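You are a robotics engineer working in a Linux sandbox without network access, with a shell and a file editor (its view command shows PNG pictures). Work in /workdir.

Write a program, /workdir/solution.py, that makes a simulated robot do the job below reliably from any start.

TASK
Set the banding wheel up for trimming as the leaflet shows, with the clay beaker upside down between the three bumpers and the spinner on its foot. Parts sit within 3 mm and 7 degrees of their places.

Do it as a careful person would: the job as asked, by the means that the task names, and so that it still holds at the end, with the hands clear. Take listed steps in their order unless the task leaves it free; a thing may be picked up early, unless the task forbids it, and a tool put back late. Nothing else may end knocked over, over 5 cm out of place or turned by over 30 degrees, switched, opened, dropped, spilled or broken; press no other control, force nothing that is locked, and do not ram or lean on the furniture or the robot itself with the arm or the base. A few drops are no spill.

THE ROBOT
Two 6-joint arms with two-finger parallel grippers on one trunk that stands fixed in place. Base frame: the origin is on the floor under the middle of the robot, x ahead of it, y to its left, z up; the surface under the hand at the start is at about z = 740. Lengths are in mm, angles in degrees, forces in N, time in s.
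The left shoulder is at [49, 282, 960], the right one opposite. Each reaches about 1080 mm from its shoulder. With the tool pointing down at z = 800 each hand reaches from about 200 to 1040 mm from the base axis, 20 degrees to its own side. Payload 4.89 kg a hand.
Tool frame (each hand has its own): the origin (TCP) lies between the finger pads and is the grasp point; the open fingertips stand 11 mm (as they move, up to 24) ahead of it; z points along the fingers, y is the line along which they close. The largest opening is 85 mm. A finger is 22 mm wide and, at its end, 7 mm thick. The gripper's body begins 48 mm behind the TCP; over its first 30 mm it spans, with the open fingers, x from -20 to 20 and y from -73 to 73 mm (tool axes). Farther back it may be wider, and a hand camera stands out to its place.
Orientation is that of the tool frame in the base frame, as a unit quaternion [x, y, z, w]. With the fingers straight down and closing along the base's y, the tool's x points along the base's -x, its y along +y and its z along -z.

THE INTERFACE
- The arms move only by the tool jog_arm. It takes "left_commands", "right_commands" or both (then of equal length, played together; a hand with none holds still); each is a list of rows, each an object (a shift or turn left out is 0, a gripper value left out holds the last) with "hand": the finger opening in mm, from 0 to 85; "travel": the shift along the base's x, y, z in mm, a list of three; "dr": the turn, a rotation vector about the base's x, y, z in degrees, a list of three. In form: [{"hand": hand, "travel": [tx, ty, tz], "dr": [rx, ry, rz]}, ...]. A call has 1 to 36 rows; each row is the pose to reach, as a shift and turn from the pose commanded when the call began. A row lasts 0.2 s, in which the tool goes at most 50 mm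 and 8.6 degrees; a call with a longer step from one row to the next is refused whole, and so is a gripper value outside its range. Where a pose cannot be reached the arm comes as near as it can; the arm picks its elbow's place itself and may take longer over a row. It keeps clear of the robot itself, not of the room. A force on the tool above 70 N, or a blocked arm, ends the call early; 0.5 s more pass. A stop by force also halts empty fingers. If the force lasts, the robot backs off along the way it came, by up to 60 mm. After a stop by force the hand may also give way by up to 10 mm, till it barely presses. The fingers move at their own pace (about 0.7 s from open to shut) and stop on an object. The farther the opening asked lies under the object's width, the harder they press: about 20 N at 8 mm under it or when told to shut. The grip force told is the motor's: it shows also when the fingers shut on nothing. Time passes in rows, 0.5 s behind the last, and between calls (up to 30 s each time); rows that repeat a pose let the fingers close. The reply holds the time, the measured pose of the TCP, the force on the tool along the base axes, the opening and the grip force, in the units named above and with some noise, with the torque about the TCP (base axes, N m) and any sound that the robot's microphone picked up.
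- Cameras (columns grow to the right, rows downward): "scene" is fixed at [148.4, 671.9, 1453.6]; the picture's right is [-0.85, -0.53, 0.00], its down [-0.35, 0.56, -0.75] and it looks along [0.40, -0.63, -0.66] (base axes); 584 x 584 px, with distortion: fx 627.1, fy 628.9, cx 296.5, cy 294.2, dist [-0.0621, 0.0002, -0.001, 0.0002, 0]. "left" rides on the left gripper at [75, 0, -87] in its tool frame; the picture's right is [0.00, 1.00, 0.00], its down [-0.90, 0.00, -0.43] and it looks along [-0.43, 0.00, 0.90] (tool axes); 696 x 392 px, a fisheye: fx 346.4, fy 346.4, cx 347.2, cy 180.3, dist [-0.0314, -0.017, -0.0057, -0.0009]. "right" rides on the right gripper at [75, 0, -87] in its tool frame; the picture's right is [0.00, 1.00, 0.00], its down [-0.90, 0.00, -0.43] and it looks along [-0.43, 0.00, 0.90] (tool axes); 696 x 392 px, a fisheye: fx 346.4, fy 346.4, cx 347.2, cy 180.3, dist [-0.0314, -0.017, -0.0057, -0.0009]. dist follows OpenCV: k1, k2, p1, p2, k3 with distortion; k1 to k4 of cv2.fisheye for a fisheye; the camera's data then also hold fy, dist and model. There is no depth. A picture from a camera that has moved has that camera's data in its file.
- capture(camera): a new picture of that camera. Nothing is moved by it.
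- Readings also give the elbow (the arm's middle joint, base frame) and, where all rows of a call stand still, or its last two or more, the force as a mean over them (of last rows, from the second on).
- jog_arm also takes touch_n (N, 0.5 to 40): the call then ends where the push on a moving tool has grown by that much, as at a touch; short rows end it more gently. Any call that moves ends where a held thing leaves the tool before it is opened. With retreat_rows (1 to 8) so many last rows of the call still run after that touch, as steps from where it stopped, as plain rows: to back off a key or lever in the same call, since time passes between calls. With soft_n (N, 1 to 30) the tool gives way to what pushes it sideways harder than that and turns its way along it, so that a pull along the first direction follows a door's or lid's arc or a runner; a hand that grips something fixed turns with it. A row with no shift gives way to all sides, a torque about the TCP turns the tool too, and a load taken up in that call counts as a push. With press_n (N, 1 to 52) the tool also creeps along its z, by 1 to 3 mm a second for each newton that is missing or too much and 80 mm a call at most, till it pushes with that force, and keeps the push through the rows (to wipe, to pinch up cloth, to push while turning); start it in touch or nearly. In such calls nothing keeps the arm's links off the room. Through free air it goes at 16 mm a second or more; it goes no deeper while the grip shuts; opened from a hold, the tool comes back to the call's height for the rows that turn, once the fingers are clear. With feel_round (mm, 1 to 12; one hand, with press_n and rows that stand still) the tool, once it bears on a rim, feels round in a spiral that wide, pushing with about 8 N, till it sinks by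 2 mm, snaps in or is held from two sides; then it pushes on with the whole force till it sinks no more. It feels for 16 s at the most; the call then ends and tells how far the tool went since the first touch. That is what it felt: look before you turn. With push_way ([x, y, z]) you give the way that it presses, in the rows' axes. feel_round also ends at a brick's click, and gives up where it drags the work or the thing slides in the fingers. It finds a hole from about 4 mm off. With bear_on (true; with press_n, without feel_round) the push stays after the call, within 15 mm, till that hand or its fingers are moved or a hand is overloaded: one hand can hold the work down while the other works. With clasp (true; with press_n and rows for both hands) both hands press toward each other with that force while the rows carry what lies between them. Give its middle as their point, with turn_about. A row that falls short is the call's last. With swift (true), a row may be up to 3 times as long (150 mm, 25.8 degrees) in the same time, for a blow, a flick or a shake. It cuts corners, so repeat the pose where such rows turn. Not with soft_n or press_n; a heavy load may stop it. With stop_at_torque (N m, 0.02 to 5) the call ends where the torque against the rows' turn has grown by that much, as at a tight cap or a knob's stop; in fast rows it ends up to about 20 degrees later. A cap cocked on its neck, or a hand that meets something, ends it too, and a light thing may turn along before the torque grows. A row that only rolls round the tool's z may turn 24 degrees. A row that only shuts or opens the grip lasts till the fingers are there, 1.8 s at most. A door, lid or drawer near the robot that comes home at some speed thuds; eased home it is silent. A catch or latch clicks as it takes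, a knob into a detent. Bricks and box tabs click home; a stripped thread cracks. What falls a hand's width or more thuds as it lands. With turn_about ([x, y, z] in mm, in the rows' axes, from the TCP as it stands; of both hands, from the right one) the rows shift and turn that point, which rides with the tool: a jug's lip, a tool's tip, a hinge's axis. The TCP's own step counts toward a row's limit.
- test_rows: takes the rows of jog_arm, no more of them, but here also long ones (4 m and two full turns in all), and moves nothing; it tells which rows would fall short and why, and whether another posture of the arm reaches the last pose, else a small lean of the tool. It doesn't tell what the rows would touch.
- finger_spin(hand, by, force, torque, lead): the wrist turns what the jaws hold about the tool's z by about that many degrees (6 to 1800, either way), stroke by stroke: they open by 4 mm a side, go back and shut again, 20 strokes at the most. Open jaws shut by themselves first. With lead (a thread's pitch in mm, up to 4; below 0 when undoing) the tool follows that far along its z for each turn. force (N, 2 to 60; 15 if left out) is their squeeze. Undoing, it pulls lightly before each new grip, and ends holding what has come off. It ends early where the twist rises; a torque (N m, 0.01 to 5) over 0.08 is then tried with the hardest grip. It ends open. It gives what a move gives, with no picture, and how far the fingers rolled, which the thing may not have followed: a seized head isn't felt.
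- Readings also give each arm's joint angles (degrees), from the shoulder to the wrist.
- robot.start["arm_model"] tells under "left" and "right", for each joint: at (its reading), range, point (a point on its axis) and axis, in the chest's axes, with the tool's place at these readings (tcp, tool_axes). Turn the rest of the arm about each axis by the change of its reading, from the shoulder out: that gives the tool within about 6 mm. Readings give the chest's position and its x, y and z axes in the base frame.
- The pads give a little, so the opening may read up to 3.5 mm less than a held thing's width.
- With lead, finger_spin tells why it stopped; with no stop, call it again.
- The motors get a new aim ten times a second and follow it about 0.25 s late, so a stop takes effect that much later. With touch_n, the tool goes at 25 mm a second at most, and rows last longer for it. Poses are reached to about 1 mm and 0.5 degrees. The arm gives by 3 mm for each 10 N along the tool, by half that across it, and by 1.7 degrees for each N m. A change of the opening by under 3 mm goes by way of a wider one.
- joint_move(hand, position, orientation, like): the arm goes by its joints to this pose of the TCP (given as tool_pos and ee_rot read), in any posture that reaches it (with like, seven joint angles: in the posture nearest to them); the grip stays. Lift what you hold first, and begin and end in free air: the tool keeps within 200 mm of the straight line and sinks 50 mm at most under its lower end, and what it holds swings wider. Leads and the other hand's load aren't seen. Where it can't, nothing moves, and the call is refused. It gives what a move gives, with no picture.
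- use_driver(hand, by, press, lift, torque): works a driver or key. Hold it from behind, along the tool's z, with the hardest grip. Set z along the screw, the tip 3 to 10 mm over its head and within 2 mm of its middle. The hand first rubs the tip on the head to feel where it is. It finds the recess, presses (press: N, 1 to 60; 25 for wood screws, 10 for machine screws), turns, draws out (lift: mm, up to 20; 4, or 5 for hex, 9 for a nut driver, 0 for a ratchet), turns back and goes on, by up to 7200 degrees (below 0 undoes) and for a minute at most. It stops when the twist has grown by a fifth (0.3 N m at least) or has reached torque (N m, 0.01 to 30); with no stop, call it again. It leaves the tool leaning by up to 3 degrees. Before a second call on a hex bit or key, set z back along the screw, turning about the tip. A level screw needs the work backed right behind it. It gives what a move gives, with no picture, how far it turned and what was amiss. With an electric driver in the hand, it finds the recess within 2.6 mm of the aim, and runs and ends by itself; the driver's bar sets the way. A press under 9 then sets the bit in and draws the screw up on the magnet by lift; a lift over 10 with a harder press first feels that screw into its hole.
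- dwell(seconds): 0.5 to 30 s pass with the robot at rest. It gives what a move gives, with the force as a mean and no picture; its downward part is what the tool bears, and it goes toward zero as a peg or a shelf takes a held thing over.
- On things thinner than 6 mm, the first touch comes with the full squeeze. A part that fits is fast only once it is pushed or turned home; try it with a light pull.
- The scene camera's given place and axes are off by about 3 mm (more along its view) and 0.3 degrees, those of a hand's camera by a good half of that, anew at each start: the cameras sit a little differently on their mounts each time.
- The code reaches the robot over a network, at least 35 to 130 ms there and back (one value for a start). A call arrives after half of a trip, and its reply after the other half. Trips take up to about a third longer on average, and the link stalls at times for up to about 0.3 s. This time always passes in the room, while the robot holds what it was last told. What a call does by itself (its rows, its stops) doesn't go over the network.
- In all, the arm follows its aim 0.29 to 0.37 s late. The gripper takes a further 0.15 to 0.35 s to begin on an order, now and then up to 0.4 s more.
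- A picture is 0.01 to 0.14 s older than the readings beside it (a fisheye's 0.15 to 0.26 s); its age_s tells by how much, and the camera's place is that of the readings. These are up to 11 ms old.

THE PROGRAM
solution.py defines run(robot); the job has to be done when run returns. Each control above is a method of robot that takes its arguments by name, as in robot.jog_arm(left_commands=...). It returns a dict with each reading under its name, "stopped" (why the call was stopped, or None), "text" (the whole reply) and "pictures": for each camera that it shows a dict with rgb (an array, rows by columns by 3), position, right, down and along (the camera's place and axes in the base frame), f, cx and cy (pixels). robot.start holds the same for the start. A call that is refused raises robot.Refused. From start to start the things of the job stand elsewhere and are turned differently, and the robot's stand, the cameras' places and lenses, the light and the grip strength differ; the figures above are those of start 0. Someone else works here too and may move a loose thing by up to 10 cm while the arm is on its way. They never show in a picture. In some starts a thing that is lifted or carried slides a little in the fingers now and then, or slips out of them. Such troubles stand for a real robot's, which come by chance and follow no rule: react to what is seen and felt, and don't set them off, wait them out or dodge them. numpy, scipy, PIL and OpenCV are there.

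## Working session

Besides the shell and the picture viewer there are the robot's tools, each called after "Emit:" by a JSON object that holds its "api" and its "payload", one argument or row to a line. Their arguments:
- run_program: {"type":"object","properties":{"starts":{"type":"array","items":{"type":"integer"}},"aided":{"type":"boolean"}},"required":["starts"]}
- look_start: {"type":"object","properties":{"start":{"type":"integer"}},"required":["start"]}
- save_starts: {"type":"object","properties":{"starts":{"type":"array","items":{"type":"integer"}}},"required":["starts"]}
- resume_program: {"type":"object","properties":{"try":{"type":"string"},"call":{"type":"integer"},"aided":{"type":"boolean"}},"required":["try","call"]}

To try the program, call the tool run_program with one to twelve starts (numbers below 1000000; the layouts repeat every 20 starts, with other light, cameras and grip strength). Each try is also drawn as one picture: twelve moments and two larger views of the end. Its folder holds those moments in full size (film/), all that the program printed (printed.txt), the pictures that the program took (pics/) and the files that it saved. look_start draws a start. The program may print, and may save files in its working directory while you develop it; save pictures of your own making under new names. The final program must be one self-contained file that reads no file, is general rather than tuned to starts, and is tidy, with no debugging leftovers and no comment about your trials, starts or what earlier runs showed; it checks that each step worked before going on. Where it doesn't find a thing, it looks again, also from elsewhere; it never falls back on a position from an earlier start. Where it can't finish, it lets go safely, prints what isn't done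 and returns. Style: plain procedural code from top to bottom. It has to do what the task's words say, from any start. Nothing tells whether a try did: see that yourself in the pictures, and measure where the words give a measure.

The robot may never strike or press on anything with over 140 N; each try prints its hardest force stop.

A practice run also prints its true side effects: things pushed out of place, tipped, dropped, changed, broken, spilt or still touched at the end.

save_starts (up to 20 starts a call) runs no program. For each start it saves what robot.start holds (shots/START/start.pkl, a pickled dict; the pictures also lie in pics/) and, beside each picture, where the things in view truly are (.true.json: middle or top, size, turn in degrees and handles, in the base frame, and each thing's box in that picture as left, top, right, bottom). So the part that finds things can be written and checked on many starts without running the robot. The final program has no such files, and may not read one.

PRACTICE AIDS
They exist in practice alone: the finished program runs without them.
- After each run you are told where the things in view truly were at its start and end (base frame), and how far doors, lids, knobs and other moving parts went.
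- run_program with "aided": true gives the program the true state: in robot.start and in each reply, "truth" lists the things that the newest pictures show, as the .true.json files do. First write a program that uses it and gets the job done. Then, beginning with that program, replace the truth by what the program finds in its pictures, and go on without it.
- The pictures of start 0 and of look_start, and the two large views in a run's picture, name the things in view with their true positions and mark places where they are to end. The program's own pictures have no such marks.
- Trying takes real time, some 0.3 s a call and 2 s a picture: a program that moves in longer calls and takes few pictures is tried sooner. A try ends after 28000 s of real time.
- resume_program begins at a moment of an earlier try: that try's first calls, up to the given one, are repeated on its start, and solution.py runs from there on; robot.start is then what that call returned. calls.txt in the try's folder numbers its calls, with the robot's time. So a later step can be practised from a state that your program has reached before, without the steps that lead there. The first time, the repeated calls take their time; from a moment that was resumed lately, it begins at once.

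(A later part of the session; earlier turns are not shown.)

```bash
cd /workdir; cat src/e_looking.py
```

```text
# ---------------------------------------------------------------- keeping track of the parts

# Parts that are out of sight once another is on.
COVERS = {"bearing": "head", "head": "bat", "pin": "bat", "post": "bumper"}
# Two grids from which the whole table shows: (distances to the hand's own side, distances ahead).
SWEEPS = [((135, 400), (380, 590, 790)), ((50, 280), (330, 520, 740))]


def but(job, part):
    """The other parts, as far as their places are known."""
    return [other for other in job["parts"] if other is not part and other["score"] > 0]


def stage(part):
    return STAGES.index(part["name"])


def wheel(job):
    """The parts that are in their seats, from the stand up."""
    return sorted((part for part in job["parts"] if part["done"]), key=stage)


def loose(job):
    """The parts that are not in their seats, in the order of the leaflet."""
    return sorted((part for part in job["parts"] if not part["done"]), key=stage)


def mounted(job, name):
    return [part for part in wheel(job) if part["name"] == name]


def free_seats(job, name):
    """The poses that a part of this kind may take on the wheel."""
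    seats = []
    for base in mounted(job, SEATS[name][0]):
        for foot in apply(base["pose"], seats_on_base(name)):
            if all(flat_distance(foot, other["pose"][:3, 3]) > 20 for other in mounted(job, name)):
                yaws = THIRDS if name == "bat" else range(0, 360, 15)
                seats += [upright(foot, foot[2], yaw_of(base["pose"]) + yaw) for yaw in yaws]
    return seats


def screens(job, part):
    """The parts near this one that may hide some of it."""
    centre = middle(part["name"], part["pose"])
    return [(other["name"], other["pose"]) for other in but(job, part)
            if flat_distance(centre, other["pose"][:3, 3]) < RADIUS[part["name"]] + RADIUS[other["name"]] + 50]


def sweep(job, number):
    """Pictures of the whole table, from a grid of places; the first sweep also calibrates the cameras."""
    (columns, rows), views = SWEEPS[number], []
    for hand in sorted(SIDE, key=lambda hand: hand != job["hand"]):
        shots = []
        for y, xs in zip(columns, (rows, rows[::-1])):
            for x in xs:
                goal = tool_at((x, y * SIDE[hand] - 45, LOOKOUT), 25 * np.sin(job["setbacks"]))
                if job["maps"]:
                    travel(job, hand, goal, WIDE_OPEN)
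                else:
                    move(job, hand, [goal], WIDE_OPEN, step=48)
                shots.append(snapshot(job, hand))
        move(job, hand, [tool_at((430, 520 * SIDE[hand], LOOKOUT))], step=48, rest=0)
        job["hand"] = None
        if hand not in job["white"]:
            calibrate(job, hand, shots)
        views += [make_view(*shot, job["mount"][hand]) for shot in shots]
    return views


def calibrate(job, hand, shots):
    picture = job["robot"].start["pictures"][hand]
    camera = np.eye(4)
    camera[:3] = np.array([picture[key] for key in ("right", "down", "along", "position")]).T
    given = inverse(tool_of({"state": job["robot"].start}, hand)) @ camera
    views = [make_view(*shot, given) for shot in shots]
    fitted, share = fit_mount(views, given)
    job["mount"][hand] = fitted if share > 0.5 else given
    job["white"][hand] = np.median([view["white"] for view in views], 0)


def survey(job):
    """Find the parts and map the table, with a second sweep from other places if some are missing."""
    move(job, "left", [tool_at((430, 520, LOOKOUT))], WIDE_OPEN, step=48, rest=0)
    job["hand"] = "right"
    views = sweep(job, 0)
    job["parts"], job["maps"] = stock = take_stock(views)
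    if len(job["parts"]) < sum(COUNT.values()):
        fresh = sweep(job, 1)
        job["parts"], job["maps"] = max(take_stock(fresh), take_stock(views + fresh), stock, key=lambda stock: len(stock[0]))
    for name, wanted in COUNT.items():
        missing = wanted - sum(part["name"] == name for part in job["parts"])
        job["parts"] += [{"name": name, "pose": upright((600, 0), TABLE), "score": 0.0} for _ in range(missing)]
    for part in job["parts"]:
        part["done"] = part["name"] == "stand"
    for part in but(job, None):
        if part["score"] < SURE or tilt_of(part["pose"]) > 1:
            inspect(job, part)


def hand_for(job, point):
    return min(SIDE, key=lambda hand: flat_distance(point, SHOULDER[hand]) - 60 * (hand == job["hand"]))


def look_at(job, hand, point, height, yaws):
    """Pictures of a place from this high above it, one for each roll of the wrist."""
    views = []
    for yaw in yaws:
        way = heading(bearing_of(hand, point) + yaw)
        position = point + (75 - 0.33 * height) * way + (height - 87) * UP
        excess = max(0, 1.25 * (stretch(hand, tool_at(position)) + 10 - FULL_STRETCH),
                     min(120, 50 - on_map(job["maps"]["from tall"], position)))
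        position = position - excess * heading(bearing_of(hand, point))
        goal = raised(job, hand, tool_at(position, bearing_of(hand, point) + yaw), WIDE_OPEN, job["parts"])
        travel(job, hand, goal, WIDE_OPEN)
        views.append(look(job, hand))
    return views


def note(job, part, pose, score):
    """Take down a part's pose; the whole wheel moves with its pan, and all that turns with the head or the bat."""
    name = part["name"]
    if part["done"] and (name in HOLES or name == "pan" and flat_distance(pose[:3, 3], part["pose"][:3, 3]) > 3):
        turn = wrap(yaw_of(pose) - yaw_of(part["pose"]), 120) if name in HOLES else 0
        change = pose_at(pose[:3, 3], (0, 0, turn)) @ pose_at(-part["pose"][:3, 3])
        for other in wheel(job)[3 if name in HOLES else 0:]:
            other["pose"] = change @ other["pose"]
    part["pose"], part["score"] = pose, score


def spot(job, part, views, area):
    """Look for a part in an area of these pictures, on the table or on the wheel; returns whether it is there."""
    name, area = part["name"], area & (job["maps"]["from tall"] > 12)
    if part["done"]:
        found = find_parts(views, name, 1, [part["pose"][2, 3]], area)
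    else:
        low = [other for other in but(job, part) if name not in BULKY or RADIUS[other["name"]] > 20]
        found = find_parts(views, name, 1, usual_levels(name), area & free_of(low, 5 if name in SLENDER else 10))
        floors = [other for other in wheel(job) if other["name"] in FLOORS]
        if floors and not any(score > SURE for _, score in found):
            top = floors[-1]
            area = area & ~free_of([top]) & ~near(~free_of([other for other in wheel(job) if other["name"] == name]), 6)
            if area.any():
                found += find_parts(views, name, 1, [top["pose"][2, 3] + FLOORS[top["name"]]], area,
                                    [(other["name"], other["pose"]) for other in wheel(job)])
    found = [entry for entry in found if entry[1] > FOUND]
    if found:
        note(job, part, *max(found, key=lambda entry: entry[1]))
    return bool(found)


def inspect(job, part):
    """Make sure how a part rests, from close by and from two sides; returns whether it is there."""
    centre = middle(part["name"], part["pose"])
    views = look_at(job, hand_for(job, centre), centre, 190 + RADIUS[part["name"]], (-45, 45))
    part["score"] = 0.0
    return spot(job, part, views, disc(centre, 35))


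def search(job, part):
    """Find a part anew: round its last place, round the wheel, then on the whole table; returns whether it did."""
    area = free_of([])
    for where in (middle(part["name"], part["pose"]), wheel(job)[0]["pose"][:3, 3], 0, 1):
        if isinstance(where, int):
            views, reach = sweep(job, where), True
        else:
            centre = np.array([*np.clip(where[:2], (300, -550), (900, 550)), TABLE])
            views, reach = look_at(job, hand_for(job, centre), centre, 340, (-60, 0, 60)), disc(centre, 210)
        for _ in range(2):
            if not spot(job, part, views, area & reach):
                break
            area &= ~disc(middle(part["name"], part["pose"]), 10)
            if inspect(job, part):
                return True
    return False


def confirm(job, part, views, reach):
    """Bring a part's pose up to date from pictures; returns whether it is still about where it was."""
    pose, score = settle(views, part["name"], part["pose"], reach, screens(job, part))
    there = score > (LIKELY if reach < 4 else FOUND)
    if there:
        note(job, part, pose, score)
    return there


def review(job, hand):
    """Look the wheel over from two sides: what has left its seat is lost, and what was lost may sit in one."""
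    built = wheel(job)
    names, base = [part["name"] for part in built], built[:2][-1]
    views = look_at(job, hand, base["pose"][:3, 3] + 70 * UP, 220, (-45, 45))
    if not confirm(job, base, views, 6):
        base["score"] = 0.0
        return
    for part in built[2:]:
        if COVERS.get(part["name"]) not in names and not confirm(job, part, views, 3):
            part["done"], part["score"] = False, 0.0
    for part in loose(job):
        if part["score"] == 0 and part["name"] == loose(job)[0]["name"]:
            for seat in {tuple(seat[:3, 3]): seat for seat in free_seats(job, part["name"])}.values():
                pose, score = settle(views, part["name"], seat, 1, screens(job, dict(part, pose=seat)))
                if score > SURE and flat_distance(pose[:3, 3], seat[:3, 3]) < 2.5:
                    part.update(pose=pose, score=score, done=True)
                    break
    job["reviewed"] = True
```

```bash
cd /workdir; cat src/f_handling.py
```

```text
# ---------------------------------------------------------------- picking up

# How a part is gripped from above: (width between the pads, opening, fingertips above its foot).
GRIP = {"pan": (43, 62, 11), "bearing": (32, 50, 3), "head": (53.5, 60, 20), "pin": (12, 30, 12),
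        "bat": (59.5, 77, 1), "post": (14, 32, 12), "bumper": (28, 46, 3), "beaker": (56, 76, 42),
        "spinner": (31, 48, 5.5)}
# Where the bulky parts are gripped: (distance from the axis, its angle to the closing line's normal, yaws).
HANDLES = {"pan": (0, 0, range(0, 180, 15)), "head": (11.5, 0, THIRDS), "bat": (47.7, 90, range(0, 360, 15))}


def with_corner_at(point, yaw, pitch, width):
    """The tool pose in which the lowest edge of the shut fingertips lies at this point."""
    tool = tool_at(point, yaw, pitch)
    return shifted(tool, -tool[:3, :3] @ (11 * np.sign(pitch), 0, fingertip(width)))


def is_upright(part):
    return part["name"] in BULKY or tilt_of(part["pose"]) < 10


def grasps(part, tipping):
    """Tool poses in which a part may be gripped as it rests; with tipping, so that it can be stood up."""
    name, pose = part["name"], part["pose"]
    width, _, rise = GRIP[name]
    tilt, footward = tilt_of(pose), np.degrees(np.arctan2(-pose[1, 2], -pose[0, 2]))
    if name in BULKY:
        distance, angle, yaws = HANDLES[name]
        return [pose @ with_corner_at(distance * heading(yaw) + rise * UP, yaw + angle + flip, 0, width)
                for yaw in yaws for flip in (0, 180)]
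    if is_upright(part):
        return [with_corner_at(pose[:3, 3] + rise * UP - 4 * np.sign(pitch) * heading(yaw), yaw, pitch, width)
                for yaw in range(0, 360, 15) for pitch in (0, -20)]
    floor = lowest(name, pose) + 1.5
    if tipping and tilt > 58:
        # The hand leans one way now and the other way once the part stands; the camera's side may sink less.
        options = []
        for side, final_lean in ((1, 55), (-1, 35)):
            point = apply(pose, (0, 0, 3 + 15 * (name == "beaker") + 22 * np.sin(np.radians(final_lean))))
            across = np.sin(np.radians(tilt)) * UP + np.cos(np.radians(tilt)) * heading(footward)
            point = point - across * min(14, (point[2] - floor) / across[2])
            options.append(with_corner_at(point, footward + 90 - 90 * side, side * (tilt - final_lean), width))
        return options
    point = apply(pose, (0, 0, 16)) if name in SLENDER else middle(name, pose)
    heights = [max(point[2] - max(6, RADIUS[name] / 2), floor)] + [point[2] - 0.2] * (name in SQUAT)
    return [with_corner_at((*point[:2], z), footward + flip, 0, width)
            for z in heights for flip in ((0,) if tipping and tilt > 36 else (0, 180))]


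def rated_grasps(job, part, tipping, parts):
    """(cost, hand, number in the list of grasps) for the grasps that have room, the best first."""
    opening = GRIP[part["name"]][1]
    rated = []
    for hand in SIDE:
        detour = 0.03 * max(0, -SIDE[hand] * part["pose"][1, 3]) + 4 * (hand != job["hand"])
        for number, tool in enumerate(grasps(part, tipping)):
            rated.append((awkwardness(job, hand, tool, opening, parts) + detour, hand, number))
    return sorted(entry for entry in rated if entry[0] < np.inf)


def grip_cost(job, part, tipping, parts):
    return min(rated_grasps(job, part, tipping, parts), default=(np.inf,))[0]


def nearest(poses, pose):
    return min(poses, key=lambda other: np.linalg.norm((other - pose) * (100, 100, 100, 1)))


def align(job, hand, goal, point, tolerance):
    """Shift the tool until a point of it lies, seen from above, where it does in the goal pose.

    The arm ignores shifts under a millimetre, so each is made on the way up and down again.
    """
    for _ in range(3):
        tool = tool_of(job, hand)
        miss = apply(goal, point) - apply(tool, point)
        if np.hypot(*miss[:2]) < tolerance and abs(miss[2]) < 1.2:
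            break
        move(job, hand, [shifted(tool, miss + 3 * UP), shifted(tool, miss)], rest=1)


def lose(part, reason):
    """Give up what is known of a part's pose, and with it the step in hand."""
    part["score"] = 0.0
    raise RuntimeError(reason)


def pick(job, part, tipping=False):
    """Grip a part and lift it clear."""
    name, options = part["name"], grasps(part, tipping)
    width, opening, _ = GRIP[name]
    for _, hand, number in rated_grasps(job, part, tipping, but(job, part))[:6]:
        grasp = options[number]
        if in_reach(job, hand, grasp):
            break
    else:
        lose(part, f"the {name} is out of the fingers' reach")
    top = 2 * middle(name, part["pose"])[2] - lowest(name, part["pose"])
    lift = top + 18 - apply(grasp, gripper_points(opening))[:, 2].min()
    way = part["pose"][:3, 2] if name in BULKY else UP
    travel(job, hand, raised(job, hand, shifted(grasp, lift * way), opening, but(job, part), 3), opening)
    for reach in (9, 3):
        if not confirm(job, part, [look(job, hand)], reach):
            lose(part, f"the {name} is not where it was")
        grasp = nearest(grasps(part, tipping), grasp)
        hover = shifted(grasp, lift * way)
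        if np.linalg.norm((hover - tool_of(job, hand)) * (50, 50, 50, 1)) < 2.5:
            break
        move(job, hand, [hover], step=12)
    if move(job, hand, [grasp], step=5, touch=6) and tool_of(job, hand)[2, 3] > grasp[2, 3] + 2.5:
        lose(part, f"the fingers met something on their way down to the {name}")
    if confirm(job, part, [look(job, hand)], 2):
        grasp = nearest(grasps(part, tipping), grasp)
    align(job, hand, grasp, (0, 0, 20), 1.0)
    set_fingers(job, hand, width - 8 if name == "beaker" else 0)
    if not width - 4 < gap_of(job, hand) < width + 3:
        set_fingers(job, hand, opening)
        lose(part, f"the fingers did not close on the {name}")
    held = inverse(tool_of(job, hand)) @ part["pose"]
    if name != "bat":
        held = shifted(held, (0, -middle(name, held)[1], 0))
    job["hold"] = {"hand": hand, "part": part, "pose": held, "gap": gap_of(job, hand), "origin": part["pose"]}
    part["done"] = False
    move(job, hand, [shifted(tool_of(job, hand), 24 * way)], step=8, rest=0)
    track(job, look(job, hand))


def track(job, view):
    """Bring the held part's pose in the fingers up to date from a picture."""
    hold, tool = job["hold"], view["tool"]
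    part, axes = hold["part"], view["tool"][:3, :3]
    name, pose = part["name"], tool @ hold["pose"]
    spin = 1 if name in HOLES else 0
    best, best_score = fit_pose([view], name, pose, (0.5, 0.5, 0.1, 0.3, 0.5, spin), axes=axes)
    if best_score < (0.22 if name in SLENDER else FOUND):
        tried, handicap = [], 0.1
        for pitch in (0,) if name in SQUAT else range(-30, 31, 6):
            turned = tool @ pose_at((0, 0, 18), (0, pitch, 0)) @ pose_at((0, 0, -18)) @ hold["pose"]
            tried.append(best_of([view], name, slid(turned, 9, 1, axes.T[[0, 2]] * ((0.5,), (1,)))))
        for start, _ in sorted(tried, key=lambda entry: -entry[1])[:3]:
            pose, score = fit_pose([view], name, start, (1, 0.5, 2, 1, 1 if name in SQUAT else 4, 2 * spin), axes=axes)
            if score > best_score + handicap:
                best, best_score, handicap = pose, score, 0
    part["pose"], part["score"] = best, max(best_score, 0.01)
    hold["pose"] = inverse(tool) @ part["pose"]


# ---------------------------------------------------------------- putting down

def seat_cost(job, seat):
    """How awkward it is for the hand to bring what it holds into this pose."""
    hold = job["hold"]
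    part = hold["part"]
    return awkwardness(job, hold["hand"], seat @ inverse(hold["pose"]), GRIP[part["name"]][1], but(job, part))


def open_spots(job, part, hand, margin):
    """Some places on the bare table with this much room round the part, near it and farther off."""
    name = part["name"]
    area = ~near(~job["maps"]["bare"] | ~free_of(but(job, part)), RADIUS[name] + margin)
    area &= ~disc(wheel(job)[0]["pose"][:3, 3], RADIUS["pan"] + RADIUS[name] + 55)
    area &= (job["maps"]["from tall"] > RADIUS[name] + 60) & (MAP_X[:, None] > 300)
    area &= disc(SHOULDER[hand], 820) & ~disc(SHOULDER[hand], 330)
    places = table_grid(TABLE)[::10, ::10][area[::10, ::10]]
    places = places[np.linalg.norm(places - part["pose"][:3, 3], axis=1).argsort()]
    return [places[i] for i in (0, 3, 8, 16, 30, 50, 80, 120, 180) if i < len(places)]


def let_go(job):
    """Open the fingers and draw them straight up."""
    hold, job["hold"] = job["hold"], None
    hand, part = hold["hand"], hold["part"]
    tool = tool_of(job, hand)
    part["pose"] = tool @ hold["pose"]
    set_fingers(job, hand, GRIP[part["name"]][1])
    move(job, hand, [shifted(tool, 20 * UP)], step=7, rest=0)
    move(job, hand, [shifted(tool, 55 * UP)], opening=GRIP[part["name"]][1])


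def table_seat(job):
    """A free spot of the table for the held part, or else where it came from.

    It is to stand upright there if the grip allows, or else to lie handy for tipping up.
    """
    hold = job["hold"]
    part, options = hold["part"], []
    name, lying = part["name"], tilt_of(DOWN @ hold["pose"]) > 61
    for margin in (60, 40, 22, 8):
        for place in open_spots(job, part, hold["hand"], margin):
            for yaw in range(0, 360, 30):
                seat = upright(place, TABLE, yaw)
                if lying:
                    seat = tool_at((0, 0, 0), yaw) @ hold["pose"]
                    seat = shifted(seat, place - (*middle(name, seat)[:2], lowest(name, seat)))
                cost = seat_cost(job, seat) + 0.02 * flat_distance(place, part["pose"][:3, 3])
                if lying and cost < np.inf:
                    flat = pose_at((0, 0, 0), 90 * heading(np.degrees(np.arctan2(seat[0, 2], -seat[1, 2]))))
                    flat = shifted(flat, place - (*middle(name, flat)[:2], -RADIUS[name]))
                    cost += 2 * grip_cost(job, {"name": name, "pose": flat}, True, but(job, part))
                options.append((cost, seat))
        cost, seat = min(options, key=lambda entry: entry[0], default=(np.inf, None))
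        if cost < np.inf and in_reach(job, hold["hand"], seat @ inverse(hold["pose"])):
            return seat
    return hold["origin"]


def set_down(job):
    """Put the held part on the table."""
    hold, seat = job["hold"], table_seat(job)
    hand, part = hold["hand"], hold["part"]
    travel(job, hand, shifted(seat @ inverse(hold["pose"]), 25 * UP))
    track(job, look(job, hand))
    tool = seat @ inverse(hold["pose"])
    move(job, hand, [shifted(tool, 12 * UP)], step=8, rest=1)
    if not move(job, hand, [shifted(tool, -16 * UP)], step=1.5, touch=2.5):
        raise RuntimeError(f"the {part['name']} did not reach the table")
    let_go(job)
    part["pose"] = seat
    if not (is_upright(part) and confirm(job, part, [look(job, hand)], 5)):
        inspect(job, part)


# ---------------------------------------------------------------- building up the wheel

def insert(job):
    """Bring the held part into its seat; it is let go only once it has sunk in."""
    hold = job["hold"]
    hand, part = hold["hand"], hold["part"]
    name = part["name"]
    base, depth = mounted(job, SEATS[name][0])[0], SEATS[name][4]
    seat = min(free_seats(job, name), key=lambda seat: seat_cost(job, seat))
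    if seat_cost(job, seat) == np.inf:
        raise RuntimeError(f"there is no room to seat the {name} in this grip")
    travel(job, hand, shifted(seat, (depth + 16) * UP) @ inverse(hold["pose"]))
    for attempt in range(5):
        view = look(job, hand)
        track(job, view)
        if name not in BULKY and not confirm(job, base, [view], 3):
            raise RuntimeError(f"the {base['name']} is not where it was")
        seat = nearest(free_seats(job, name), seat)
        feeler = (0.7 if name in SLENDER else 1.3) * (attempt > 1) * heading(120 * attempt)
        aim = shifted(seat, feeler + (depth + 3) * UP) @ inverse(hold["pose"])
        if move(job, hand, [aim], step=5, touch=8):
            raise RuntimeError(f"the {name} met something above its seat")
        align(job, hand, aim, hold["pose"][:3, 3], 0.5)
        for force in (4, 10):
            tool = tool_of(job, hand)
            above = (tool @ hold["pose"])[2, 3] - seat[2, 3]
            move(job, hand, [shifted(tool, -(above + 5) * UP)], step=2.5, touch=force)
            above = (tool_of(job, hand) @ hold["pose"])[2, 3] - seat[2, 3]
            if above < 1.5 or above > depth - 0.8:
                break
        if -2.5 < above < 1.5:
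            let_go(job)
            part["pose"] = seat
            return
        move(job, hand, [shifted(tool_of(job, hand), (depth + 16 - above) * UP)], step=8)
    raise RuntimeError(f"the {name} does not go into its seat")


def fit_part(job, part):
    """One step of the leaflet: fetch a part, seat it and see that it sits there."""
    pick(job, part)
    insert(job)
    name, seat, hand = part["name"], part["pose"], job["hand"]
    seen = confirm(job, part, [look(job, hand)], 2)
    seen = seen or confirm(job, part, look_at(job, hand, middle(name, seat), 150 + RADIUS[name], (-45, 45)), 2)
    if not seen or flat_distance(part["pose"][:3, 3], seat[:3, 3]) > 3.5:
        lose(part, f"the {name} does not show in its seat")
    part["done"] = True


def relocate(job, part):
    """Move a part to a free spot of the table, and stand it up on the way if there is room for that."""
    tipping = not is_upright(part) and grip_cost(job, part, True, but(job, part)) < 42
    pick(job, part, tipping)
    set_down(job)


def room_from_wheel(job, part):
    centre = middle(part["name"], part["pose"])
    return flat_distance(centre, wheel(job)[0]["pose"][:3, 3]) - RADIUS["pan"] - RADIUS[part["name"]]


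def crowds_wheel(job, part):
    """Whether a loose part is where the wheel is going to grow, or would be hard to grip beside it."""
    room = room_from_wheel(job, part)
    if not 3 < room < 70:
        return room <= 3
    coming = [{"name": name, "pose": shifted(wheel(job)[0]["pose"], rise * UP)}
              for name, rise in (("pan", 20), ("head", 62), ("bat", 94)) if STAGES.index(name) < stage(part)]
    now, then = [grip_cost(job, part, False, but(job, part) + more) for more in ([], coming)]
    return then > max(now + 3, 20)


def take_down(job):
    """Take the wheel apart from the top, up to the next bulky part, to get at what has fallen in."""
    for part in wheel(job)[:0:-1]:
        relocate(job, part)
        if part["name"] in BULKY:
            break


def make_room(job, part):
    """Move away what keeps the fingers from a part."""
    if grip_cost(job, part, False, wheel(job)) < np.inf:
        relocate(job, min((other for other in but(job, part) if not other["done"]), key=lambda other: flat_distance(
            middle(other["name"], other["pose"]), middle(part["name"], part["pose"])) - RADIUS[other["name"]]))
    elif room_from_wheel(job, part) < 70 and len(wheel(job)) > 1:
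        take_down(job)
    else:
        lose(part, f"there is no room to grip the {part['name']}")


def next_step(job):
    """Do what is most pressing: look, search, clear the way, or fit the part that is due."""
    built, waiting = wheel(job), loose(job)
    lost = [part for part in built[:2] + waiting if part["score"] == 0]
    if not job["reviewed"] and not (lost and lost[0]["done"]):
        review(job, hand_for(job, (waiting or built)[0]["pose"][:3, 3]))
    elif lost:
        if not search(job, lost[0]):
            if lost[0]["done"] or len(built) == 1:
                raise RuntimeError(f"the {lost[0]['name']} is not to be found")
            take_down(job)
    elif stage(built[-1]) > stage(waiting[0]):
        relocate(job, built[-1])
    else:
        due = [part for part in waiting if part["name"] == waiting[0]["name"]]
        astray = [part for part in waiting if not is_upright(part) or stage(part) > stage(due[0]) and crowds_wheel(job, part)]
        part = min(astray or due, key=lambda part: (room_from_wheel(job, part) > 3,
                                                    hand_for(job, part["pose"][:3, 3]) != job["hand"],
                                                    room_from_wheel(job, part)))
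        if grip_cost(job, part, False, but(job, part)) == np.inf:
            make_room(job, part)
        elif astray:
            relocate(job, part)
        else:
            fit_part(job, part)
        job["reviewed"] = bool(loose(job)) and loose(job)[0]["name"] not in BULKY


def recover(job):
    """After a mishap: lift the hand clear, and put down what it holds."""
    hand = job["hand"]
    if hand:
        tool = tool_of(job, hand)
        if not job["hold"] and gap_of(job, hand) < 25:
            set_fingers(job, hand, 30)
        move(job, hand, [shifted(tool, np.clip(TABLE + 200 - tool[2, 3], 1, 70) * UP)], step=12)
    if job["hold"]:
        set_down(job)


def attempt(job, action):
    """Carry out an action, once the last mishap is cleared up; returns whether that went without another."""
    try:
        if job["upset"]:
            recover(job)
            job["upset"] = False
        action(job)
    except (RuntimeError, job["robot"].Refused) as trouble:
        print("Setback:", trouble)
        job.update(upset=True, reviewed=False, setbacks=job["setbacks"] + 1)
    return not job["upset"]


def run(robot):
    job = {"robot": robot, "state": robot.start, "mount": {}, "white": {}, "maps": None, "parts": [],
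           "hand": None, "hold": None, "reviewed": False, "upset": False, "setbacks": 0}
    most_built = 0
    for _ in range(150):
        attempt(job, next_step if job["parts"] else survey)
        if len(wheel(job)) > most_built:
            most_built, job["setbacks"] = len(wheel(job)), 0
        complete = job["reviewed"] and not loose(job)
        if complete or job["setbacks"] > 10:
            break
    for _ in range(3):
        if attempt(job, park):
            break
    missing = ", ".join(part["name"] for part in loose(job))
    print("The wheel is set up." if complete else "Not done: " + (missing or "the wheel could not be looked over"))
```

```bash
cd /workdir; cat dev/tail.py dev/ed.py dev/tr.sh dev/show.py dev/data.py dev/build.py; ls runs | tail -30
```

```text
# ======== development wrapper (not part of the final program)
import json as _json, time as _time, traceback as _tb, sys as _sys
cv2.setNumThreads(1)
_D={'log':[],'truth':None,'depth':0,'job':None}
_N={'wheel stand':'stand','splash pan':'pan','thrust bearing':'bearing','banding wheel head':'head','wheel bat':'bat','bat pin':'pin','centring post':'post','rubber bumper':'bumper','clay beaker':'beaker','trimming spinner':'spinner'}
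_out=open('trace.txt','w')
def _p(*a):
    j=_D['job']; print('%6.1f'%(j['state']['clock'] if j else 0),' '*_D['depth'],*a,file=_out,flush=True)
def _r(x,n=1): return np.round(np.asarray(x,float),n).tolist()
def _err(part):
    T=[t for t in _D['truth'] or [] if _N.get(t['name'])==part['name']]
    m=middle(part['name'],part['pose']); s='%s@%s t%.0f s%.2f'%(part['name'],_r(m),tilt_of(part['pose']),part['score'])
    if T:
        t=min(T,key=lambda t:np.linalg.norm(m-t['centre'])); s+=' ERR%s T%s'%(_r(m-t['centre']),t['tilt'])
        if part['name'] in HOLES: s+=' dyaw%.1f'%wrap(yaw_of(part['pose'])-t['yaw']-90,120)
    return s
def snapshot(job,hand):
    r=job['robot'].capture(camera=hand); _D['truth']=r.get('truth'); st=job['state']
    f=_sys._getframe(1); tag=f.f_code.co_name; tag='survey' if tag=='sweep' else f.f_back.f_code.co_name
    e=dict(tag=tag,hand=hand,pos=st[hand+'_tool_pos'],quat=st[hand+'_ee_rot'],gap=st[hand+'_finger_gap'],truth=r.get('truth'),clock=st['clock'],
           parts=[(p['name'],_r(p['pose'],5),p['score'],p.get('done')) for p in job['parts']])
    if job['hold']: e['held']=[i for i,p in enumerate(job['parts']) if p is job['hold']['part']][0]; e['heldpose']=_r(job['hold']['pose'],5)
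    if hand in job['white']: e['mount']=_r(job['mount'][hand],6); e['white']=_r(job['white'][hand],2)
    _D['log'].append(e); _D['n']=len(_D['log'])-1
    with open('log.jsonl','a') as o: o.write(_json.dumps(e)+'\n')
    return r['pictures'][hand],tool_of(job,hand),gap_of(job,hand)
def _wrap(name,before=None,after=None):
    f=globals()[name]
    def g(*a,**k):
        if before: _p(name,before(*a,**k))
        _D['depth']+=1
        try: r=f(*a,**k)
        except Exception as e:
            if _D.get('exc') is not e: _D['exc']=e; _p('!!',name,repr(e))
            raise
        finally: _D['depth']-=1
        if after:
            s=after(r,*a,**k)
            if s: _p(name+':',s)
        return r
    globals()[name]=g
def _mv(r,job,hand,goals,opening=None,step=42,rest=2,touch=None):
    st=job['state']
    if 'out of reach' in st['text']: return 'SHORT '+st['text'].split('out of reach')[1].split('\n')[0][:200]
    if (touch and (r or touch!=10)) or st['stopped']:
        h=job['hold']; t=tool_of(job,hand)
        return 'touch=%s -> %s at %s foot %s F%s gap %s %s'%(touch,r,_r(t[:3,3]),_r((t@h['pose'])[:3,3],2) if h else '',st[hand+'_contact_force'],st[hand+'_finger_gap'],(st['stopped'] or '')[:60])
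_wrap('move',None,_mv)
_wrap('travel',lambda job,hand,goal,opening=None:'%s %s roll %.0f lean %.0f'%(hand,_r(goal[:3,3],0),roll_of(hand,goal),180-tilt_of(goal)))
for _n in ('fit_part','relocate','make_room'): _wrap(_n,lambda job,part:'======== '+part['name']+' cpu %.0f'%_time.process_time())
for _n in ('pick','inspect','search'): _wrap(_n,lambda job,part,*a:_err(part),lambda r,job,part,*a:str(r or '')+' '+_err(part))
for _n in ('set_down','insert','recover','let_go','take_down','review','sweep'): _wrap(_n,lambda *a,**k:str(k or ''))
_wrap('confirm',None,lambda r,job,part,views,reach:'#%d %s '%(_D['n'],r)+_err(part))
_wrap('spot',None,lambda r,job,part,*a:'#%d %s '%(_D['n'],r)+_err(part))
_wrap('track',None,lambda r,job,view:'#%d '%_D['n']+_err(job['hold']['part'])+' in hand %s axis %s gap %s'%(_r(job['hold']['pose'][:3,3],2),_r(np.degrees(job['hold']['pose'][:2,2])),gap_of(job,job['hold']['hand'])))
_wrap('align',None,lambda r,job,hand,goal,point,tol:str(_r(apply(goal,point)-apply(tool_of(job,hand),point),2))+' aim '+str(_r(apply(goal,point),2)))
_wrap('rated_grasps',None,lambda r,job,part,t,*a:'score' in part and part['name']+' tip=%s '%t+str([(round(float(c),1),h[0],n) for c,h,n in r[:2]]))
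_wrap('in_reach',None,lambda r,*a:'' if r else 'NO')
def _sv(job): _D['job']=job; return ''
_wrap('survey',_sv,lambda r,job:'\n'+'\n'.join('      '+_err(p) for p in job['parts']))
_run=run
def run(robot):
    try: _run(robot)
    except Exception:
        _p(_tb.format_exc()); print(_tb.format_exc()[-600:])
def sub(f,a,b):
    import glob; f=glob.glob('/workdir/src/'+f+'*')[0]
    s=open(f).read(); assert s.count(a)==1,(f,a,s.count(a)); open(f,'w').write(s.replace(a,b))
def cut(f,a,b,new):
    import glob; f=glob.glob('/workdir/src/'+f+'*')[0]
    s=open(f).read(); i=s.index(a); j=s.index(b,i) if b else len(s); open(f,'w').write(s[:i]+new+s[j:])
# usage: tr.sh RUN from_time to_time [grep -v pattern]
awk -v a=$2 -v b=$3 '$1+0>=a && $1+0<=b' /workdir/runs/$1/trace.txt | grep -v -E "${4:-rated_grasps|travel}" | sed -E 's/stopped in row [0-9]+ \([a-z]+ hand\):.*//; s/, /,/g; s/ +/ /g' | cut -c1-170
# usage: show.py RUN n[:name,name] ...  -> pictures with the program's next-known poses drawn in
from data import *
run='/workdir/runs/'+sys.argv[1]; L=entries(run); ims=[]
s=float(os.environ.get('S',1)); half=int(os.environ.get('H',0))
for a in sys.argv[2:]:
    n,_,names=a.partition(':'); n=int(n); e=L[n]; v=view_of(e); P=L[min(n+1,len(L)-1)]['parts'] if not os.environ.get('PRE') else e['parts']
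    th=[(p[0],np.array(p[1])) for p in P]
    if 'held' in e: th[e['held']]=(th[e['held']][0],v['tool']@np.array((L[n+1] if n+1<len(L) and 'held' in L[n+1] and not os.environ.get('PRE') else e)['heldpose']))
    im=cv2.resize(v['rgb'],None,fx=s,fy=s,interpolation=cv2.INTER_CUBIC)
    for i,(nm,p) in enumerate(th):
        if nm in names.split(','): draw(v,[(nm,p)],s,[t for j,t in enumerate(th) if j!=i and flat_distance(t[1][:3,3],p[:3,3])<120],im)
    ims.append(crop(v,im,apply(v['tool'],(0,0,30)),half,s) if half else im[::-1,::-1])
tile(ims,int(os.environ.get('C',2)))
import sys, json, glob, os, time, pickle, numpy as np, cv2
from PIL import Image
from scipy.spatial.transform import Rotation
np.set_printoptions(suppress=True,linewidth=200,precision=2)
def module(files=None):
    g={}
    for f in sorted(glob.glob('/workdir/src/*.py')): exec(compile(open(f).read(),f,'exec'),g)
    return g
G=module()
globals().update({k:v for k,v in G.items() if not k.startswith('__')})
NAMES={'wheel stand':'stand','splash pan':'pan','thrust bearing':'bearing','banding wheel head':'head','wheel bat':'bat','bat pin':'pin','centring post':'post','rubber bumper':'bumper','clay beaker':'beaker','trimming spinner':'spinner'}
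NOM=pose_at((75.13,-0.03,-87.57),(-19.99,-20,88.37))
def loadpic(f):
    c=json.load(open(f[:-4]+'.json')); c['rgb']=np.array(Image.open(f).convert('RGB')); return c
def toolpose(p,q):
    T=np.eye(4); T[:3,:3]=Rotation.from_quat(q).as_matrix(); T[:3,3]=p; return T
def entries(run):
    log=json.load(open(run+'/log.json')) if os.path.exists(run+'/log.json') else [json.loads(l) for l in open(run+'/log.jsonl')]
    fs=[f for f in sorted(glob.glob(run+'/pics/*.png'),key=lambda f:int(os.path.basename(f).split('_')[0])) if not os.path.basename(f).startswith('000') and 'scene' not in f]
    for e,f in zip(log,fs): e['file']=f
    return log
def view_of(e,mount=None,white=None):
    pic=loadpic(e['file'])
    if mount is None: mount=np.array(e['mount']) if 'mount' in e else NOM
    if white is None and e.get('white') is not None: white=np.array(e['white'],np.float32)
    v=make_view(pic,toolpose(e['pos'],e['quat']),e['gap'],mount,white); v['e']=e; v['rgb']=pic['rgb']
    return v
def tpose(t):
    n=NAMES[t['name']]; c=np.array(t['centre'],float)
    if t['tilt']<10: return upright(c,round(c[2]-HEIGHT[n]/2+0.01) if abs(c[2]-HEIGHT[n]/2-740)>1 else 740,t['yaw']+90)
    return None
def draw(view,things,s=1,others=(),img=None,col=(255,0,255)):
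    im=cv2.resize(view['rgb'].astype(np.uint8),None,fx=s,fy=s,interpolation=cv2.INTER_CUBIC) if img is None else img
    for n,p in things:
        uv,_=in_picture(view,p,visible_edges(view,n,p,others))
        for u in uv[sample(view['clear'],uv)>0.99]:
            x,y=np.round((u+0.5)*s-0.5).astype(int)
            if 0<=y<im.shape[0]-1 and 0<=x<im.shape[1]-1: im[y:y+1+(s>2),x:x+1+(s>2)]=col
    return im
def crop(view,im,P,half,s):
    u=(project(view,np.array(P,float))+0.5)*s; h=int(half*s)
    im=np.pad(im,((h,h),(h,h),(0,0))); x,y=np.clip(u.astype(int),0,[im.shape[1]-2*h,im.shape[0]-2*h])
    return im[y:y+2*h,x:x+2*h][::-1,::-1]
def tile(ims,cols,f='/tmp/a.png'):
    h=max(i.shape[0] for i in ims)+2; w=max(i.shape[1] for i in ims)+2
    W=np.zeros((h*((len(ims)+cols-1)//cols),w*cols,3),np.uint8)
    for k,i in enumerate(ims): W[k//cols*h:k//cols*h+i.shape[0],k%cols*w:k%cols*w+i.shape[1]]=i
    Image.fromarray(W).save(f)
RUNS=sorted(glob.glob('/workdir/runs/009_*')+glob.glob('/workdir/runs/010_*')+['/workdir/runs/012_start4'])

def survey_views(r):
    L=[e for e in entries(r) if e['tag']=='survey']; M={}
    for h in('left','right'): M[h]=fit_mount([view_of(e) for e in L if e['hand']==h],NOM)[0]
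    return L,[view_of(e,M[e['hand']]) for e in L],M
def job_at(run,n):
    run='/workdir/runs/'+run; L=entries(run); f=run+'/maps.pkl'
    if not os.path.exists(f): pickle.dump(take_stock(survey_views(run)[1][:12])[1],open(f,'wb'))
    e=L[n]
    return L,{'maps':pickle.load(open(f,'rb')),'hand':e['hand'],'hold':None,'parts':[dict(name=p[0],pose=np.array(p[1]),score=p[2],done=p[3]) for p in e['parts']]}
def verbose_locate():
    f=G['locate']
    def g(views,name,place,levels,others=()):
        p,s=f(views,name,place,levels,others); print('   locate',place,levels,'->',None if p is None else (middle(name,p).round(1),round(tilt_of(p))),round(s,2)); return p,s
    G['locate']=g
import glob,sys
s='\n\n'.join(open(f).read() for f in sorted(glob.glob('/workdir/src/*.py')))
if 'final' not in sys.argv:
    s+=open('/workdir/dev/tail.py').read()
    for a in sys.argv[1:]: s+='\n'+a+'\n'
compile(s,'solution.py','exec'); open('/workdir/solution.py','w').write(s); print(len(s.splitlines()),'lines')
010_start17
010_start18
010_start19
010_start3
010_start6
010_start9
011_start4
012_start0
012_start4
013_start4
014_start4
015_start0
015_start3
015_start4
016_start0
016_start3
016_start4
017_start2
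017_start3
017_start5
017_start7
018_start5
019_start14
019_start15
019_start16
019_start18
019_start19
019_start5
019_start7
019_start9
```

```bash
cd /workdir; grep -E "=====|!!" runs/019_start16/trace.txt | cut -c1-170 | tail -60; tail -30 runs/019_start16/printed.txt
```

```text
  70.0  fit_part ======== pan cpu 26
 112.6  fit_part ======== bearing cpu 28
 165.8  fit_part ======== head cpu 31
 182.8     !! move RuntimeError('the head slipped out of the fingers')
 217.5  fit_part ======== head cpu 33
 252.1  fit_part ======== pin cpu 35
 291.7  fit_part ======== pin cpu 36
 325.2  fit_part ======== pin cpu 38
 363.7  fit_part ======== bat cpu 40
 400.8  fit_part ======== post cpu 42
 436.4  fit_part ======== post cpu 43
 460.3      !! move RuntimeError('the post slipped out of the fingers')
 616.7  fit_part ======== post cpu 109
 657.6  fit_part ======== post cpu 110
 694.8  fit_part ======== bumper cpu 111
 737.7  fit_part ======== bumper cpu 113
 777.4  fit_part ======== bumper cpu 114
 806.8    !! insert RuntimeError('the bumper met something above its seat')
 842.8  fit_part ======== bumper cpu 117
 871.0    !! insert RuntimeError('the bumper met something above its seat')
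 900.8  fit_part ======== bumper cpu 120
 981.5    !! insert RuntimeError('the bumper does not go into its seat')
1011.3  fit_part ======== bumper cpu 124
1086.8    !! insert RuntimeError('the bumper does not go into its seat')
1116.7  fit_part ======== bumper cpu 128
1190.2    !! insert RuntimeError('the bumper does not go into its seat')
1220.0  fit_part ======== bumper cpu 132
1297.8    !! insert RuntimeError('the bumper does not go into its seat')
1328.2  fit_part ======== bumper cpu 135
1402.9    !! insert RuntimeError('the bumper does not go into its seat')
1432.2  fit_part ======== bumper cpu 139
1511.9    !! insert RuntimeError('the bumper does not go into its seat')
1542.4  fit_part ======== bumper cpu 143
1616.2    !! insert RuntimeError('the bumper does not go into its seat')
1646.4  fit_part ======== bumper cpu 147
1720.4    !! insert RuntimeError('the bumper does not go into its seat')
1750.6  fit_part ======== bumper cpu 152
1827.3    !! insert RuntimeError('the bumper does not go into its seat')
Setback: the head slipped out of the fingers
Setback: the post slipped out of the fingers
Setback: the bumper met something above its seat
Setback: the bumper met something above its seat
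Setback: the bumper does not go into its seat
Setback: the bumper does not go into its seat
Setback: the bumper does not go into its seat
Setback: the bumper does not go into its seat
Setback: the bumper does not go into its seat
Setback: the bumper does not go into its seat
Setback: the bumper does not go into its seat
Setback: the bumper does not go into its seat
Setback: the bumper does not go into its seat
Not done: bumper, beaker, spinner
```

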